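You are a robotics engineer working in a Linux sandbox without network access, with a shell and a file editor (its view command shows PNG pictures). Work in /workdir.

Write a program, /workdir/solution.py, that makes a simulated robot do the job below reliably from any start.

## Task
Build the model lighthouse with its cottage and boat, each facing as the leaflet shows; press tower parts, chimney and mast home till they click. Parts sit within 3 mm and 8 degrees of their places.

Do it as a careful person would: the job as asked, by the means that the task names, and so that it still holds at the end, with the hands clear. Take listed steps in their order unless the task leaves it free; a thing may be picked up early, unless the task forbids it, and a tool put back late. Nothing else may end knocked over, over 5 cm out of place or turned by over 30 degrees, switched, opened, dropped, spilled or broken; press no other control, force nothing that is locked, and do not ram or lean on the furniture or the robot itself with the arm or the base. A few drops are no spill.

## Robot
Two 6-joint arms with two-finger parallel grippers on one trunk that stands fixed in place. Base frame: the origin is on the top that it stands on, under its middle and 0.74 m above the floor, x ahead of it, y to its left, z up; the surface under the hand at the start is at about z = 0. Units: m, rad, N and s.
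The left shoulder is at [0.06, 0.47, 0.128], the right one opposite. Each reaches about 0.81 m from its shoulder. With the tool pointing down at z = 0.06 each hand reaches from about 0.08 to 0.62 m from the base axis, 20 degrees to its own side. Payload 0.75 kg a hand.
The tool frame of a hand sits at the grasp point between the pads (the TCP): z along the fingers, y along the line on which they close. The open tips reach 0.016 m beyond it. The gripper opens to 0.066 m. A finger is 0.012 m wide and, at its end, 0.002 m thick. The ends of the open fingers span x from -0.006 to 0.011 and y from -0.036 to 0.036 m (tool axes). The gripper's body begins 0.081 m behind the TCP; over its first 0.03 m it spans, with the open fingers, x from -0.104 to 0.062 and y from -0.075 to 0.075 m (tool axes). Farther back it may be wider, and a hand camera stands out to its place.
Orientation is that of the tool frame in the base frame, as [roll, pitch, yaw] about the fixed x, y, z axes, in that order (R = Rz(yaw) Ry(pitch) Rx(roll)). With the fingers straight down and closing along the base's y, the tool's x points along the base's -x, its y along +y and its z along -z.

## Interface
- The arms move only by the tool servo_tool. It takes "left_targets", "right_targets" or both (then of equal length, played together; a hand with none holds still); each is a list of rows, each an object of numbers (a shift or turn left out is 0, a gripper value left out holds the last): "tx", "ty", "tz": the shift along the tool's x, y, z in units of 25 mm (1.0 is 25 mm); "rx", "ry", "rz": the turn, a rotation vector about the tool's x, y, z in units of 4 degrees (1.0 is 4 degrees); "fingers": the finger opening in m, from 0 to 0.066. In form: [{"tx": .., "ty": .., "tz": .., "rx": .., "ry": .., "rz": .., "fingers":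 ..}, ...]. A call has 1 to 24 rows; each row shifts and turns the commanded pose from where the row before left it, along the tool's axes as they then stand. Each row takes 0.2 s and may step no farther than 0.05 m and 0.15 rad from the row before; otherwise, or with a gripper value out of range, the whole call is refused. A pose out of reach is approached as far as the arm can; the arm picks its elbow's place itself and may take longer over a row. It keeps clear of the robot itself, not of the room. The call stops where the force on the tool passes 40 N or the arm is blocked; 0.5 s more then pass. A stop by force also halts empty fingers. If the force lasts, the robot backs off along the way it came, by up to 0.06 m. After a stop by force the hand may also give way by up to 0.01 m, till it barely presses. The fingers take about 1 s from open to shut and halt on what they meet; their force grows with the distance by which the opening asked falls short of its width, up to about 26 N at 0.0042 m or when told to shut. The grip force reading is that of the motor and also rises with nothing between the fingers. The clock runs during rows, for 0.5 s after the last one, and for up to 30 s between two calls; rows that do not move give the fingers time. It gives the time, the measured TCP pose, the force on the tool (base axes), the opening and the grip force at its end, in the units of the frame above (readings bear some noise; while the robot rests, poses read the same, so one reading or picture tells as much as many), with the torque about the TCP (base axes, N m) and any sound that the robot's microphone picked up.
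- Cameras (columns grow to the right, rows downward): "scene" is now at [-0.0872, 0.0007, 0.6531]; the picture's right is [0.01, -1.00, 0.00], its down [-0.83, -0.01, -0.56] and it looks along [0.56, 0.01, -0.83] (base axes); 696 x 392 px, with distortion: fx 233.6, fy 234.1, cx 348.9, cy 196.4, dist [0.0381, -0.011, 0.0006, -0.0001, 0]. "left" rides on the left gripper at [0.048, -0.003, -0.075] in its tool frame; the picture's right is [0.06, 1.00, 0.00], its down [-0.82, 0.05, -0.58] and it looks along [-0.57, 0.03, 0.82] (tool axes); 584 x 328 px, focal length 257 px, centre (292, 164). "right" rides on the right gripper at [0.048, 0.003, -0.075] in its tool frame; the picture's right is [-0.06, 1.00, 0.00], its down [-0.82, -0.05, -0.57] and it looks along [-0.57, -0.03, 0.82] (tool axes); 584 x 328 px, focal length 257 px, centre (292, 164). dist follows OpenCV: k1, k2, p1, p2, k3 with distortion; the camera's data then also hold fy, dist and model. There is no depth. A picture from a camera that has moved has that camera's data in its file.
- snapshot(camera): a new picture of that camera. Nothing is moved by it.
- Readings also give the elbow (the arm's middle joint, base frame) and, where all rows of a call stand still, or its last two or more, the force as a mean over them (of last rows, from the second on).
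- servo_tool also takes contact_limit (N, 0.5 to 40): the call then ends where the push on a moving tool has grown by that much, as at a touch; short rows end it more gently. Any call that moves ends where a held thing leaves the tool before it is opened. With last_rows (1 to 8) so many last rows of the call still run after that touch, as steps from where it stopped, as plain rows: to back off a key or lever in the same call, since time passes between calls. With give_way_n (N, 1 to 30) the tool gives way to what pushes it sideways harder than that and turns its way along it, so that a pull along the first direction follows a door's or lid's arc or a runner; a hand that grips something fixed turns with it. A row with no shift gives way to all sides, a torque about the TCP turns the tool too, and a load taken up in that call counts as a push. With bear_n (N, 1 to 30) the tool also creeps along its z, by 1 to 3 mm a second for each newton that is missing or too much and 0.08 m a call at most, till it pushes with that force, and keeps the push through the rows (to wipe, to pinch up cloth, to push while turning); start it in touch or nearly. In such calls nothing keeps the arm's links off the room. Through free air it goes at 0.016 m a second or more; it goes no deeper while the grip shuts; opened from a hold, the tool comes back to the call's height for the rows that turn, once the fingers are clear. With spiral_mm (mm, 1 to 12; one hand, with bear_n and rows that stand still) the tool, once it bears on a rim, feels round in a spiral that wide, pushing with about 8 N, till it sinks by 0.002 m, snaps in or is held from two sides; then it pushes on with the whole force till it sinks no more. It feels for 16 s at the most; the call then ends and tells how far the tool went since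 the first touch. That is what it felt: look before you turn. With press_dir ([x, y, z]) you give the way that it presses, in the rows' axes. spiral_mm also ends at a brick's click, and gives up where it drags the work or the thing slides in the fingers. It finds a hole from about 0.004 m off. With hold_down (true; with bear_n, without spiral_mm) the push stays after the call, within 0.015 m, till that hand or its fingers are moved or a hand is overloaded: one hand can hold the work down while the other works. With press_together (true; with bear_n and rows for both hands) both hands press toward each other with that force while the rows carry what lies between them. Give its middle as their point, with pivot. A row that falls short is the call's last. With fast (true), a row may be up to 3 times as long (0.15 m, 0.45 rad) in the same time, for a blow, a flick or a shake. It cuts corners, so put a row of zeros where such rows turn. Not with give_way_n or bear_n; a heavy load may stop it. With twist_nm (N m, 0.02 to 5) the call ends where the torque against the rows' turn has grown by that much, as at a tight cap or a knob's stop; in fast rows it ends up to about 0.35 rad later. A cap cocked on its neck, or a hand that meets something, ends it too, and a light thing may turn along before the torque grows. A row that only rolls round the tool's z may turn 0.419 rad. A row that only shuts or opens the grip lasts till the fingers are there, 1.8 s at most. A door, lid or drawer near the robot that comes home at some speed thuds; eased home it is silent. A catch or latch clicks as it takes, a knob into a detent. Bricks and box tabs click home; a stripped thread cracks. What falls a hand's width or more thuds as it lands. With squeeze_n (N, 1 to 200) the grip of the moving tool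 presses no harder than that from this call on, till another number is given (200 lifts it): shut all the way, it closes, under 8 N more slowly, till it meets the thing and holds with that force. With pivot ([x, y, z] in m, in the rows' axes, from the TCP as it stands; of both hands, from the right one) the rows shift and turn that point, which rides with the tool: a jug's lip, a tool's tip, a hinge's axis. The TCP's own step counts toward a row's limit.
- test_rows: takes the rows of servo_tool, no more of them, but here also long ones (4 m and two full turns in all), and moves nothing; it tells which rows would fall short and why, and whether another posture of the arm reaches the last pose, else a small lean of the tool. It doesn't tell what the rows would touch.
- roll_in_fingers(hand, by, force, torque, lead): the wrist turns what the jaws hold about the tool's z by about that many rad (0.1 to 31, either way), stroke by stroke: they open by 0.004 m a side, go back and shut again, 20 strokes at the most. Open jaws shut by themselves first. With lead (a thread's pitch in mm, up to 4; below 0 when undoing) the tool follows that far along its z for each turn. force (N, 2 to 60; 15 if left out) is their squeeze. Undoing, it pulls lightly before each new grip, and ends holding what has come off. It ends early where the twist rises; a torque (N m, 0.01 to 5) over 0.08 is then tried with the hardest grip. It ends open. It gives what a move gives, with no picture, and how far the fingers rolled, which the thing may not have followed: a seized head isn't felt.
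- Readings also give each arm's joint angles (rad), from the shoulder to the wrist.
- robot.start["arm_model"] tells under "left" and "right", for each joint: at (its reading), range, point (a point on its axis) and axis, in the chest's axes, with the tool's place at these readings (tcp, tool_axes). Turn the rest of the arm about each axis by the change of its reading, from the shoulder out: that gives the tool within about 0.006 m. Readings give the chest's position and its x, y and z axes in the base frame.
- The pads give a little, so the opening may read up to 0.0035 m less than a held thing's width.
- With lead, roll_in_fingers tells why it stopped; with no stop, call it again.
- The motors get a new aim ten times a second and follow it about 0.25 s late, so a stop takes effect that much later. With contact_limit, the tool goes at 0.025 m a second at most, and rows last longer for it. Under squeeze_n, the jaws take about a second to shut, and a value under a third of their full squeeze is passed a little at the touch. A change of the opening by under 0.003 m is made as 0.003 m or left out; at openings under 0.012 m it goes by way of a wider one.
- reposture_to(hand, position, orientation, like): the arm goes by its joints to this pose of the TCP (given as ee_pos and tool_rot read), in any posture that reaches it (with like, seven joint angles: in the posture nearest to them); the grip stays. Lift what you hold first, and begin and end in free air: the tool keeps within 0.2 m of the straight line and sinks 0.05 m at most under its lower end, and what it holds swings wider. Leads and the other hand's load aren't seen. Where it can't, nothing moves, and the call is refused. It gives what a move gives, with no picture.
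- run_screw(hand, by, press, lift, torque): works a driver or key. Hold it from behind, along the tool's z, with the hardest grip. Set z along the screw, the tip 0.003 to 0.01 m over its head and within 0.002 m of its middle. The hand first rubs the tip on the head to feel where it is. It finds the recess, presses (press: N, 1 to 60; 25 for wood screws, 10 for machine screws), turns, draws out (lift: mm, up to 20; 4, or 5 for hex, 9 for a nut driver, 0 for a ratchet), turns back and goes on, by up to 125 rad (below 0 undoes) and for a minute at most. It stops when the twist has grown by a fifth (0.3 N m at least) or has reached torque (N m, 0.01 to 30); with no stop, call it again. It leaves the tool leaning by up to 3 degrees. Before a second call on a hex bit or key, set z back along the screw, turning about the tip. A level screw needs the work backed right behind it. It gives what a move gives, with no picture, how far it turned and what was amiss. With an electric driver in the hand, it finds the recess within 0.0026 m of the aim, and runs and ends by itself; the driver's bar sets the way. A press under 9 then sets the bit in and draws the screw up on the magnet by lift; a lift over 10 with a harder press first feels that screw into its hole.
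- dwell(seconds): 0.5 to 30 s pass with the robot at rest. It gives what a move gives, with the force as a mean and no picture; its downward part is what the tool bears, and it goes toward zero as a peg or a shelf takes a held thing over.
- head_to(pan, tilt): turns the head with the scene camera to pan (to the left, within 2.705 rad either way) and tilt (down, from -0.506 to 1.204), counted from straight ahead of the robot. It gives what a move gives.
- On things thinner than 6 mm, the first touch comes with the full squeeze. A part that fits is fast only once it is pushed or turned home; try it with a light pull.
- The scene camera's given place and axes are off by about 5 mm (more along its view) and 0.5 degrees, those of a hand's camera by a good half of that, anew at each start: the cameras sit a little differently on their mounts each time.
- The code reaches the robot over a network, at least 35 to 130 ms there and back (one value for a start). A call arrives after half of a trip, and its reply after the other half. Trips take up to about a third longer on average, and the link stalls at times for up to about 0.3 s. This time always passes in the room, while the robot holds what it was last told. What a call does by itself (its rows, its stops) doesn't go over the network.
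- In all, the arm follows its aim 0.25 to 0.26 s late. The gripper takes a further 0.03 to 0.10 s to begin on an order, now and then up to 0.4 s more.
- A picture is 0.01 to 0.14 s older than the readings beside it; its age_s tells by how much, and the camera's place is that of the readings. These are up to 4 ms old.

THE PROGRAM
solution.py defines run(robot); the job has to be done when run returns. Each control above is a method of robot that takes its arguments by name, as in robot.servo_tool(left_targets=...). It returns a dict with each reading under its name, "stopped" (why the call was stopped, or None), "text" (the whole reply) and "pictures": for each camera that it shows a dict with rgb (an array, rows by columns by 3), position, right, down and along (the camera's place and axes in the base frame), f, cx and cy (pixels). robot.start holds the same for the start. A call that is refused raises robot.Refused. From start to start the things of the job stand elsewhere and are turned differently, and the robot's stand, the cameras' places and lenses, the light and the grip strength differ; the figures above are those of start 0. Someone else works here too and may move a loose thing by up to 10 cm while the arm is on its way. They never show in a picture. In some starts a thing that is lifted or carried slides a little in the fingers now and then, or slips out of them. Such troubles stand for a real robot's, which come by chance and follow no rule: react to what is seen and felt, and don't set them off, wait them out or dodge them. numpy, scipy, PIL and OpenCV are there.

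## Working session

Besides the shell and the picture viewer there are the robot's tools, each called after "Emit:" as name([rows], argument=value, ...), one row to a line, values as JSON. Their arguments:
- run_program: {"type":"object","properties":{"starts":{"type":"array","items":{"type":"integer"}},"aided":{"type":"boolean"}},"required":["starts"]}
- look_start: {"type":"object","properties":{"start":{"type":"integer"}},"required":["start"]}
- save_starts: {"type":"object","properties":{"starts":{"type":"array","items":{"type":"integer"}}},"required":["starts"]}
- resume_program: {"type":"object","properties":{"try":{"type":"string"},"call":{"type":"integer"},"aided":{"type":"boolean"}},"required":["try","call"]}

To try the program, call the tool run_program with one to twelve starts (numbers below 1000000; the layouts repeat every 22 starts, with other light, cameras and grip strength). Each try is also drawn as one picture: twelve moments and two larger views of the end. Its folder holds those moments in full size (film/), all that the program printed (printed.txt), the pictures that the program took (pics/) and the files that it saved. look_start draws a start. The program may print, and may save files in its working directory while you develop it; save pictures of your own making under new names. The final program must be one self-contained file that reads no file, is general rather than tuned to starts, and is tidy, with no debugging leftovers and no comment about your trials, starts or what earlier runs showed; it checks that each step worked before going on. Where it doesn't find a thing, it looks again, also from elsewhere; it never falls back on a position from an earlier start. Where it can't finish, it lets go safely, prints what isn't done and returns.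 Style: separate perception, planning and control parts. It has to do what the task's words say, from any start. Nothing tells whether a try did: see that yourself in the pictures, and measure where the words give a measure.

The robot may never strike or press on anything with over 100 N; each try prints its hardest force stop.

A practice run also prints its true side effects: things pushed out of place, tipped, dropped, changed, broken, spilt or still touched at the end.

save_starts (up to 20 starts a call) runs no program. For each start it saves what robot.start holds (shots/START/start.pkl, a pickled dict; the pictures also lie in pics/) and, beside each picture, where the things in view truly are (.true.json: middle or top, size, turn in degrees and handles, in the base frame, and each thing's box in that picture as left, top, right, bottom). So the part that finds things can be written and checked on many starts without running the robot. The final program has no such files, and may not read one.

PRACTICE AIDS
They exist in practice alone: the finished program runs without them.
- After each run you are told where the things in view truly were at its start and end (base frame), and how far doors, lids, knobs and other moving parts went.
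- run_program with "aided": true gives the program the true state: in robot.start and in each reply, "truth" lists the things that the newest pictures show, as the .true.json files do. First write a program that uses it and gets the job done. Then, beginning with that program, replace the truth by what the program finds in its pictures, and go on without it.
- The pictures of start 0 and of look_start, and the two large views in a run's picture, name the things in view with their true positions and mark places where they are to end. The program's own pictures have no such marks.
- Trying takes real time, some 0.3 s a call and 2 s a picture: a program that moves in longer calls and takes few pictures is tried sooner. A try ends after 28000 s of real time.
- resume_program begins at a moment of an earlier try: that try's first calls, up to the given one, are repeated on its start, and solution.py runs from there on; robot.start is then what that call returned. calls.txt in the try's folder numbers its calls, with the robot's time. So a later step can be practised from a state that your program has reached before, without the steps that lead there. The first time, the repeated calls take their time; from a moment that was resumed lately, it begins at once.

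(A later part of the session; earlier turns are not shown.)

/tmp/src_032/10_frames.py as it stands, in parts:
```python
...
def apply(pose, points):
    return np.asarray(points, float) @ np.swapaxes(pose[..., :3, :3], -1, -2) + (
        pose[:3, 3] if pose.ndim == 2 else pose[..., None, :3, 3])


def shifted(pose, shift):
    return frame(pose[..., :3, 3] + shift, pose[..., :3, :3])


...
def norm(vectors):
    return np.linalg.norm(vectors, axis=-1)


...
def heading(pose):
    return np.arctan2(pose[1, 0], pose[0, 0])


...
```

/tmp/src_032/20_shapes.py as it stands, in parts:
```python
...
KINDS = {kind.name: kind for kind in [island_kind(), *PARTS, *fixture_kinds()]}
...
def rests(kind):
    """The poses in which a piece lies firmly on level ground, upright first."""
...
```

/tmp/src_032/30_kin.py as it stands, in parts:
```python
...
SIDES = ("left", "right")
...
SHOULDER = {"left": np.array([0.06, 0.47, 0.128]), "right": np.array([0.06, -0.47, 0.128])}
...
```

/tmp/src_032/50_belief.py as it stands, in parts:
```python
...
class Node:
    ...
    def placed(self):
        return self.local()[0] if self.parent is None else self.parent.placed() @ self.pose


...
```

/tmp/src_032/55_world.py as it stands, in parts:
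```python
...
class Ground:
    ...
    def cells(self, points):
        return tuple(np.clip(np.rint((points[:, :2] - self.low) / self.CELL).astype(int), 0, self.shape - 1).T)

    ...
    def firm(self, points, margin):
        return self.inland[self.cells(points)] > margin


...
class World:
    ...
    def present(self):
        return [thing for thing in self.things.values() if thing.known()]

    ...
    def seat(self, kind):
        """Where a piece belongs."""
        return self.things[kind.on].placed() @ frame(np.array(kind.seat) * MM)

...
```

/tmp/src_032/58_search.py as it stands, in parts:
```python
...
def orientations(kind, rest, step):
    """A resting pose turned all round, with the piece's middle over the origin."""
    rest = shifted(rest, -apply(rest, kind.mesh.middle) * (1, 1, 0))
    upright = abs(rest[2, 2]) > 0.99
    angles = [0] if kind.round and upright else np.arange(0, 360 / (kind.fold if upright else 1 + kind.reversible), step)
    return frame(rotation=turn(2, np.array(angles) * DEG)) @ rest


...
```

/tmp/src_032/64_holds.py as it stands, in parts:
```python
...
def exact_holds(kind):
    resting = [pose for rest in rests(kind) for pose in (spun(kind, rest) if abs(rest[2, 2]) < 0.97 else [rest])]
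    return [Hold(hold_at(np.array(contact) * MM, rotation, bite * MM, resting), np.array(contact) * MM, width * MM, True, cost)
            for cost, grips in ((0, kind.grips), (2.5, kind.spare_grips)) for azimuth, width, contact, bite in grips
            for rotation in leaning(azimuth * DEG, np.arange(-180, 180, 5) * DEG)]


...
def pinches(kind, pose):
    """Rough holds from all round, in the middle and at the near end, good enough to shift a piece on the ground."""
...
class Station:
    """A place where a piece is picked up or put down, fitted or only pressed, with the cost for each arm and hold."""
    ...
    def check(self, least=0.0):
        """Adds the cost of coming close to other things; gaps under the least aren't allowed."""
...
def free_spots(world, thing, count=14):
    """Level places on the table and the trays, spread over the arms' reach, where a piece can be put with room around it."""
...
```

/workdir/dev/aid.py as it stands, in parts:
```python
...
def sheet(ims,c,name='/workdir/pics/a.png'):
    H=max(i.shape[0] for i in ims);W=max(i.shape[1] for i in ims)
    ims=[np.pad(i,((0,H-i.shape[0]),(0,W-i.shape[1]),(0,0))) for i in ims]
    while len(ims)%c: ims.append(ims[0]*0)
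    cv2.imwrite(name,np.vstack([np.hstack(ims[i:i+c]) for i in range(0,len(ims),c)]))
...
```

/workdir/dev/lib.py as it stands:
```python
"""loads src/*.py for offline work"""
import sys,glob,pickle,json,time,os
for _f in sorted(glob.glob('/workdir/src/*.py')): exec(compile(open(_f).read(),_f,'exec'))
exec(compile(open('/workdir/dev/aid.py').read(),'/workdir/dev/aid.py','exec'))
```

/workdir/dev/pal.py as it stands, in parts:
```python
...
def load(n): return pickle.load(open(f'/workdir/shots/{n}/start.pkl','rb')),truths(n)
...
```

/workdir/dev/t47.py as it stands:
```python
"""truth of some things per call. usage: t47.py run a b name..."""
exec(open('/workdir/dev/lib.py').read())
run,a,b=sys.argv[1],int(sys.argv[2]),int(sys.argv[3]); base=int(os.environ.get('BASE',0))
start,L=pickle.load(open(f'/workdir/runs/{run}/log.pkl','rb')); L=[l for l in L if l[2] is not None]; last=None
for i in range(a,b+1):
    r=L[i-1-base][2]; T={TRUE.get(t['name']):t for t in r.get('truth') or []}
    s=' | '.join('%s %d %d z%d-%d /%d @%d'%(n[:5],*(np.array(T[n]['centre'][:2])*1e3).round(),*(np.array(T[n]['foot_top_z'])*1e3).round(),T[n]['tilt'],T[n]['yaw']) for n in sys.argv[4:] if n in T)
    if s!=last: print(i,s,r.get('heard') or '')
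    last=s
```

```bash
cd /workdir && grep "^== " runs/032_start4/log.txt | awk '$2>1010 && $2<1530' | cut -c1-130; grep "^== " runs/032_start9/log.txt | awk '$2>1230 && $2<1560' | cut -c1-130 | head -24; python3 dev/t47.py 032_start9 1325 1345 boat;  python3 - <<'E'
exec(open('/workdir/dev/lib.py').read())
def near(run,n): return sorted(glob.glob('runs/%s/v*.jpg'%run),key=lambda f:abs(int(f[-8:-4])-n))[0]
ims=[cv2.imread(near('032_start9',n)) for n in (1345,1351,1411,1540)]+[cv2.imread(near('032_start4',n)) for n in (1133,1520)]
sheet([cv2.resize(i,(800,450)) for i in ims],2)
E
```

```text
== 1012 inspect dome
== 1012 examine cottage [0.464 0.158 0.022]
== 1016 pick cottage left pinch w57 lean 53 at [0.46  0.166 0.032] q [ 0.42  0.42  2.    1.64  0.6  -2.17]
== 1041 set_down cottage left pinch w57 lean 53 at [ 0.578 -0.011  0.027] q [ 0.58  1.08  0.72  0.93  0.82 -1.26]
== 1064 examine cottage [ 0.581 -0.022  0.017]
== 1075 pick cottage right pinch w60 lean 47 at [ 0.58  -0.031  0.028] q [ 0.56  0.99  0.85  0.76  0.85 -1.26]
== 1106 set_down cottage right pinch w60 lean 47 at [ 0.658 -0.602  0.028] q [ 0.04  0.94  0.96 -0.91  1.2   1.67]
== 1129 examine cottage [ 0.66  -0.611  0.019]
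== 1135 pick cottage right exact w34 lean 30 at [ 0.659 -0.611  0.025] q [-0.3   0.73  1.23  0.34  0.74 -0.8 ]
== 1159 fit cottage right exact w34 lean 30 at [ 0.483 -0.074  0.052] q [ 0.64  0.66  1.28  0.47  0.92 -1.17]
== 1190 inspect cottage
== 1197 examine roof [0.673 0.232 0.023]
== 1202 pick roof left pinch w55 lean 42 at [0.656 0.25  0.024] q [ 0.22  0.76  1.27  0.78  0.62 -1.15]
== 1228 set_down roof left pinch w55 lean 42 at [0.603 0.063 0.02 ] q [ 0.5   0.98  0.86  0.68  0.84 -1.08]
== 1251 examine roof [0.61  0.042 0.021]
== 1254 pick roof left exact w40 lean 45 at [0.608 0.043 0.019] q [ 0.52  1.04  0.76  0.72  0.83 -1.08]
== 1278 set_down roof left exact w40 lean 45 at [0.544 0.187 0.024] q [ 0.77  0.72  1.37 -0.9   1.02  1.81]
== 1303 examine roof [0.551 0.189 0.023]
== 1307 pick roof left exact w56 lean 35 at [0.548 0.191 0.024] q [ 0.39  0.56  1.59  0.69  0.57 -1.11]
== 1311 back off
== 1312 search ['mast']
== 1316 examine mast [0.501 0.07  0.005]
== 1330 examine mast [0.651 0.16  0.036]
== 1333 examine roof [0.551 0.188 0.023]
== 1336 pick roof left exact w56 lean 35 at [0.549 0.191 0.024] q [ 0.4   0.56  1.58  0.69  0.58 -1.11]
== 1361 set_down roof left exact w56 lean 35 at [0.607 0.042 0.02 ] q [ 0.69  0.99  0.77 -0.12  0.77  0.25]
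== 1384 examine roof [0.612 0.04  0.019]
== 1387 pick roof right exact w40 lean 55 at [0.609 0.032 0.018] q [ 0.68  1.13  0.69  0.64  0.48 -0.86]
== 1414 set_down roof right exact w40 lean 55 at [ 0.494 -0.337  0.022] q [ 0.    0.8   1.33  0.74  1.6  -2.34]
== 1437 examine roof [ 0.491 -0.33   0.023]
== 1445 pick roof right exact w40 lean 25 at [ 0.492 -0.329  0.024] q [ 0.53  0.47  1.68 -0.55  1.02  1.81]
== 1469 fit roof right exact w40 lean 25 at [ 0.482 -0.077  0.079] q [ 0.66  0.64  1.19  0.34  1.03 -1.04]
== 1498 inspect roof
== 1505 examine chimney [0.713 0.066 0.007]
== 1516 examine chimney [0.713 0.066 0.006]
== 1528 examine chimney [0.713 0.066 0.006]
== 1231 inspect chimney
== 1231 examine boat [0.531 0.316 0.018]
== 1235 pick boat left exact w28 lean 20 at [0.526 0.316 0.024] q [ 0.39  0.42  1.74 -0.23  0.65  0.56]
== 1259 set_down boat left exact w28 lean 20 at [0.415 0.093 0.02 ] q [ 0.71  0.78  1.11  0.31  1.37 -1.98]
== 1283 examine boat [0.41  0.09  0.014]
== 1287 pick boat right exact w5 lean 30 at [0.395 0.081 0.037] q [ 1.06  0.8   1.06 -0.19  0.78  0.4 ]
== 1316 set_down boat right exact w5 lean 30 at [ 0.561 -0.248  0.04 ] q [ 0.22  0.76  1.12  0.57  1.31 -1.77]
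== 1340 examine boat [ 0.559 -0.23   0.018]
== 1351 search ['boat']
== 1357 examine boat [ 0.419 -0.102  0.03 ]
== 1370 examine boat [ 0.586 -0.606  0.036]
== 1383 examine boat [ 0.743 -0.452  0.036]
== 1395 examine boat [ 0.607 -0.058  0.012]
== 1408 examine boat [ 0.545 -0.231  0.016]
== 1415 pick boat right exact w5 lean 36 at [ 0.558 -0.239  0.04 ] q [ 0.64  0.81  1.07 -0.61  1.38  1.88]
== 1443 fit boat right exact w5 lean 35 at [ 0.597 -0.041  0.054] q [ 0.64  0.91  0.83  0.14  0.8  -0.22]
== 1475 inspect boat
== 1484 pick wheelhouse left exact w20 lean 25 at [0.63  0.242 0.027] q [ 0.47  0.79  1.09 -0.32  0.9   0.75]
== 1512 set_down wheelhouse left exact w20 lean 25 at [0.39  0.093 0.022] q [ 0.75  0.48  1.67  0.46  0.73 -1.12]
== 1537 examine wheelhouse [0.39  0.089 0.01 ]
== 1541 examine wheelhouse [0.39 0.09 0.01]
== 1544 examine wheelhouse [0.39 0.09 0.01]
== 1547 examine wheelhouse [0.39 0.09 0.01]
== 1550 examine wheelhouse [0.39 0.09 0.01]
1325 boat 557 -233 z18-45 /0 @-91 
1326 boat 558 -234 z15-43 /0 @-91 
1327 boat 557 -234 z9-37 /0 @-91 
1328 boat 556 -234 z8-35 /0 @-91 
1329 boat 556 -234 z4-32 /0 @-91 
1330 boat 557 -234 z4-31 /0 @-90 
1331 boat 557 -234 z4-31 /0 @-91 
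```

View /workdir/pics/a.png

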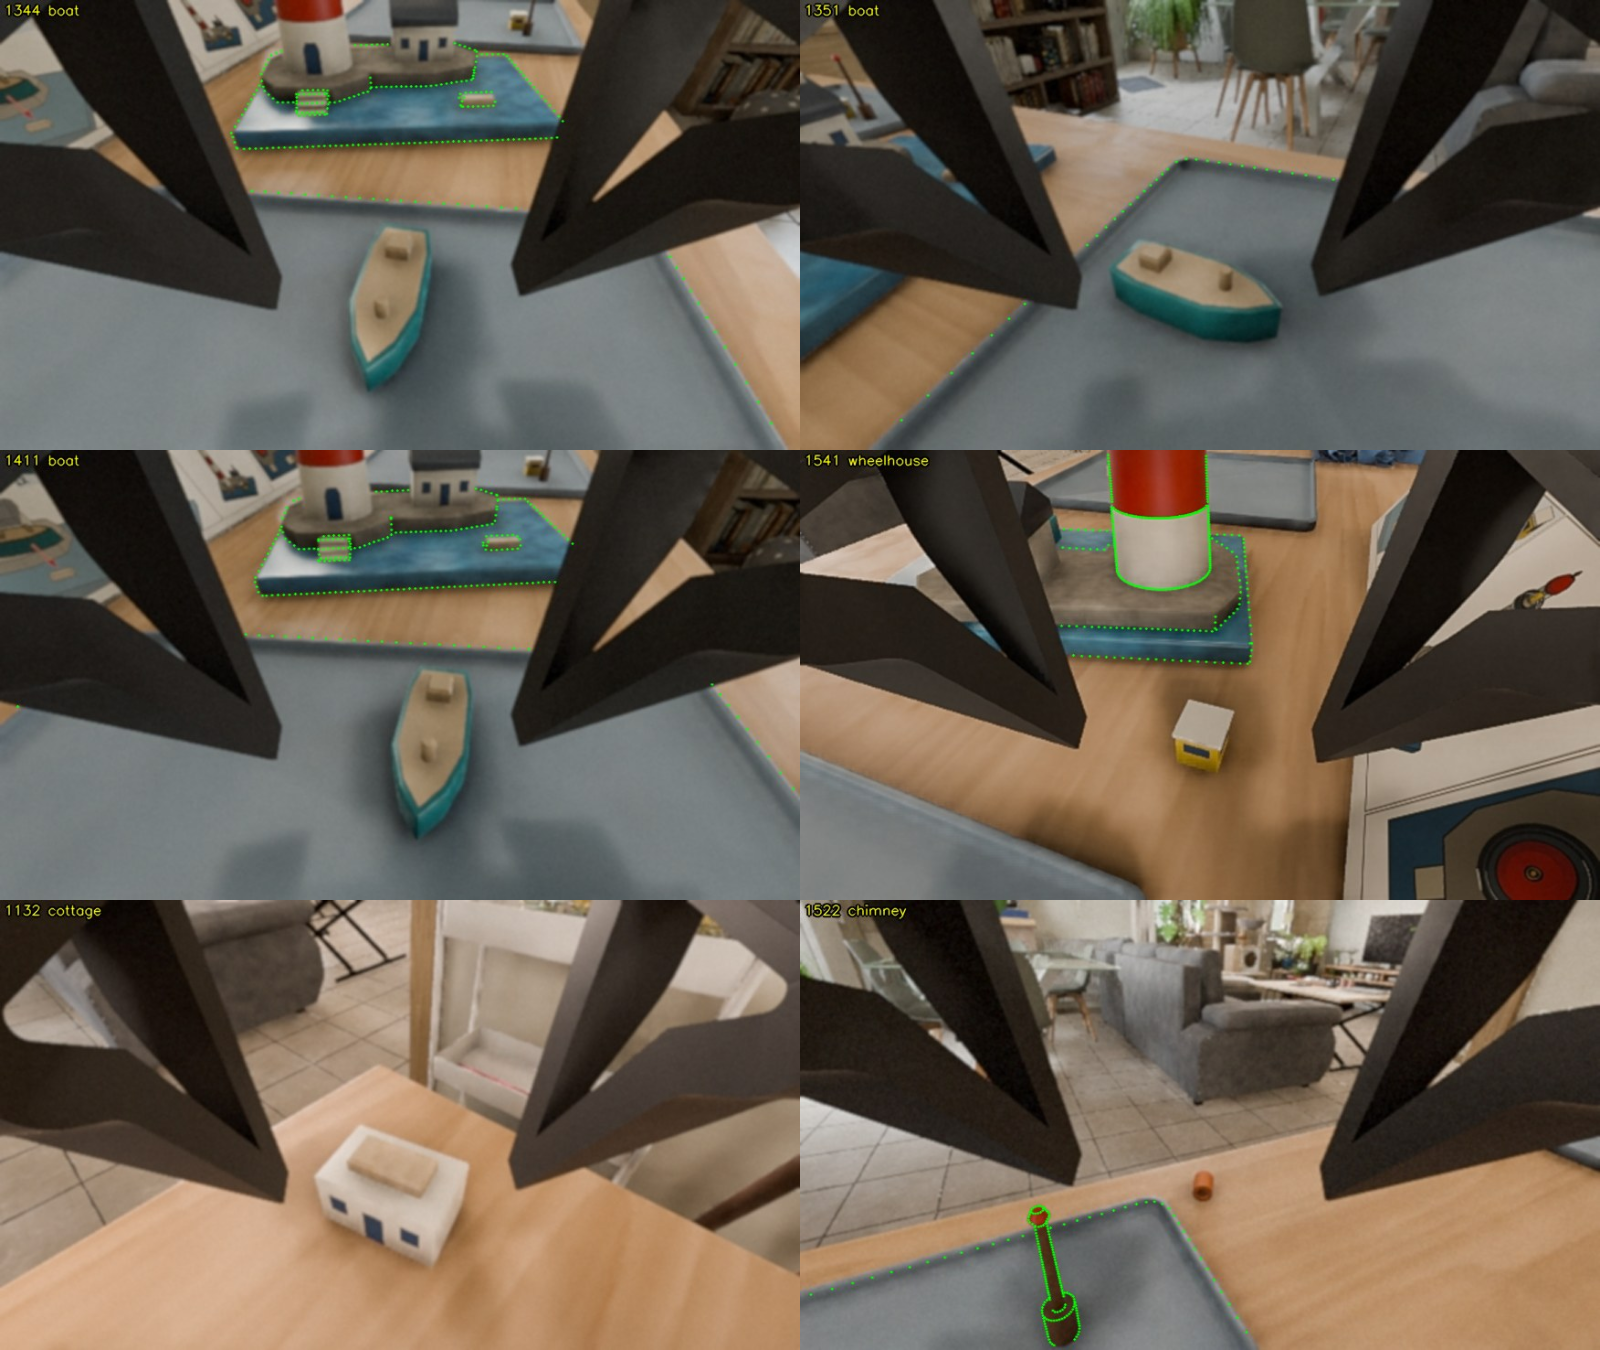

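```bash
cd /workdir && cat >> dev/lib.py <<'E'
class Upk(pickle.Unpickler):
    def persistent_load(s,p):
        a,b=p.split(':'); return KINDS[b] if a=='kind' else None if a=='robot' else globals()[b]
def ck(run,n):
    f=min(glob.glob(f'/workdir/runs/{run}/ck*.pkl'),key=lambda f:abs(int(f[-8:-4])-n)); return Upk(open(f,'rb')).load()
def lean_of(T): return np.degrees(np.arctan2(-T[...,2,0],-T[...,2,2]))
def describe(st):
    out=''
    for ph in range(2):
        for side in SIDES:
            c=st.costs[side]; ok=np.isfinite(c)
            if ok.any(): i=c.argmin(); out+=' %s %s n%d best %.0f lean %d az %d%s;'%('chk' if ph else 'ik',side[0],ok.sum(),c[i],lean_of(st.tools[i]),np.degrees(heading(st.tools[i]))+180,'' if st.holds[st.hold[i]].exact else ' pinch')
        if not ph: st.check()
    return out
def plot(w,spots=(),name='/workdir/pics/a.png',s=700):
    g=w.ground; X,Y=np.mgrid[0.9:0.0:-1/s,0.75:-0.75:-1/s]; P=np.c_[X.ravel(),Y.ravel(),0*X.ravel()]
    im=np.where(g.firm(P,0)[:,None],np.where((g.room[g.cells(P)]==0)[:,None],(200,120,120),(200,220,240)),(90,90,90)).reshape(*X.shape,3).astype('u1')
    px=lambda p:np.c_[(0.75-p[:,1])*s,(0.9-p[:,0])*s].astype('i4')
    for t in w.present(): cv2.polylines(im,[cv2.convexHull(px(apply(t.placed(),t.kind.mesh.hull)))],True,(0,0,0),1)
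    for sh in SHOULDER.values():
        for r in(.65,.72): cv2.circle(im,tuple(px(sh[None])[0].tolist()),int(r*s),(0,160,0),1)
    for i,p in enumerate(spots): c=tuple(px(p[None])[0].tolist()); cv2.circle(im,c,3,(0,0,255),-1); cv2.putText(im,str(i),c,0,.4,(0,0,255),1)
    return im
E
cat > dev/t48.py <<'E'
exec(open('/workdir/dev/lib.py').read())
ims=[]
for a in sys.argv[1:]:
    run,n,name=a.split(':'); job=ck(run,int(n)); w=job.world; th=w.things[name]; k=th.kind; H=exact_holds(k)+pinches(k,th.placed())
    print(a,'from',th.placed()[:3,3],describe(Station(w,th,H,th.placed()))); print(' seat',describe(Station(w,th,H,w.seat(k),True)))
    sp=free_spots(w,th); ims.append(plot(w,sp))
    for i,p in enumerate(sp):
        c=np.full(2,np.inf)
        if max(norm((p-SHOULDER[s])[:2]) for s in SIDES)>.75: continue
        for P in orientations(k,rests(k)[0],30):
            st=Station(w,th,H,shifted(P,p)); st.check(); c=np.minimum(c,[st.costs[s].min(initial=np.inf) for s in SIDES])
        print('  ',i,p,c.round(1))
sheet(ims,1)
E
python3 dev/t48.py 032_start9:1541:wheelhouse 032_start4:1516:chimney
```

```text
032_start9:1541:wheelhouse from [0.39 0.09 0.  ]  ik l n849 best 0 lean 15 az 269; ik r n322 best 0 lean 29 az 89; chk l n493 best 0 lean 15 az 269;
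 seat  ik l n14 best 2 lean 59 az 285; ik r n32 best 0 lean 34 az 14; chk r n15 best 3 lean 35 az 59;
   0 [0.25 0.2  0.  ] [4.1 inf]
   1 [0.39 0.09 0.  ] [ 0. inf]
   2 [ 0.23 -0.18  0.  ] [inf inf]
   3 [ 0.37 -0.12  0.  ] [inf  0.]
032_start4:1516:chimney from [0.719 0.061 0.006] 
 seat  ik l n65 best 2 lean 44 az 307; ik r n326 best 1 lean 20 az 47; chk l n4 best 5 lean 49 az 337; chk r n275 best 1 lean 15 az 47;
   0 [0.23 0.1  0.  ] [1.8 inf]
   1 [ 0.58 -0.02  0.  ] [2.5 2.1]
   2 [0.44  0.14  0.004] [ 0. inf]
   3 [ 0.33 -0.19  0.  ] [inf 0.1]
   4 [0.32 0.2  0.  ] [0.1 inf]
   5 [0.24 0.18 0.  ] [0.1 inf]
```

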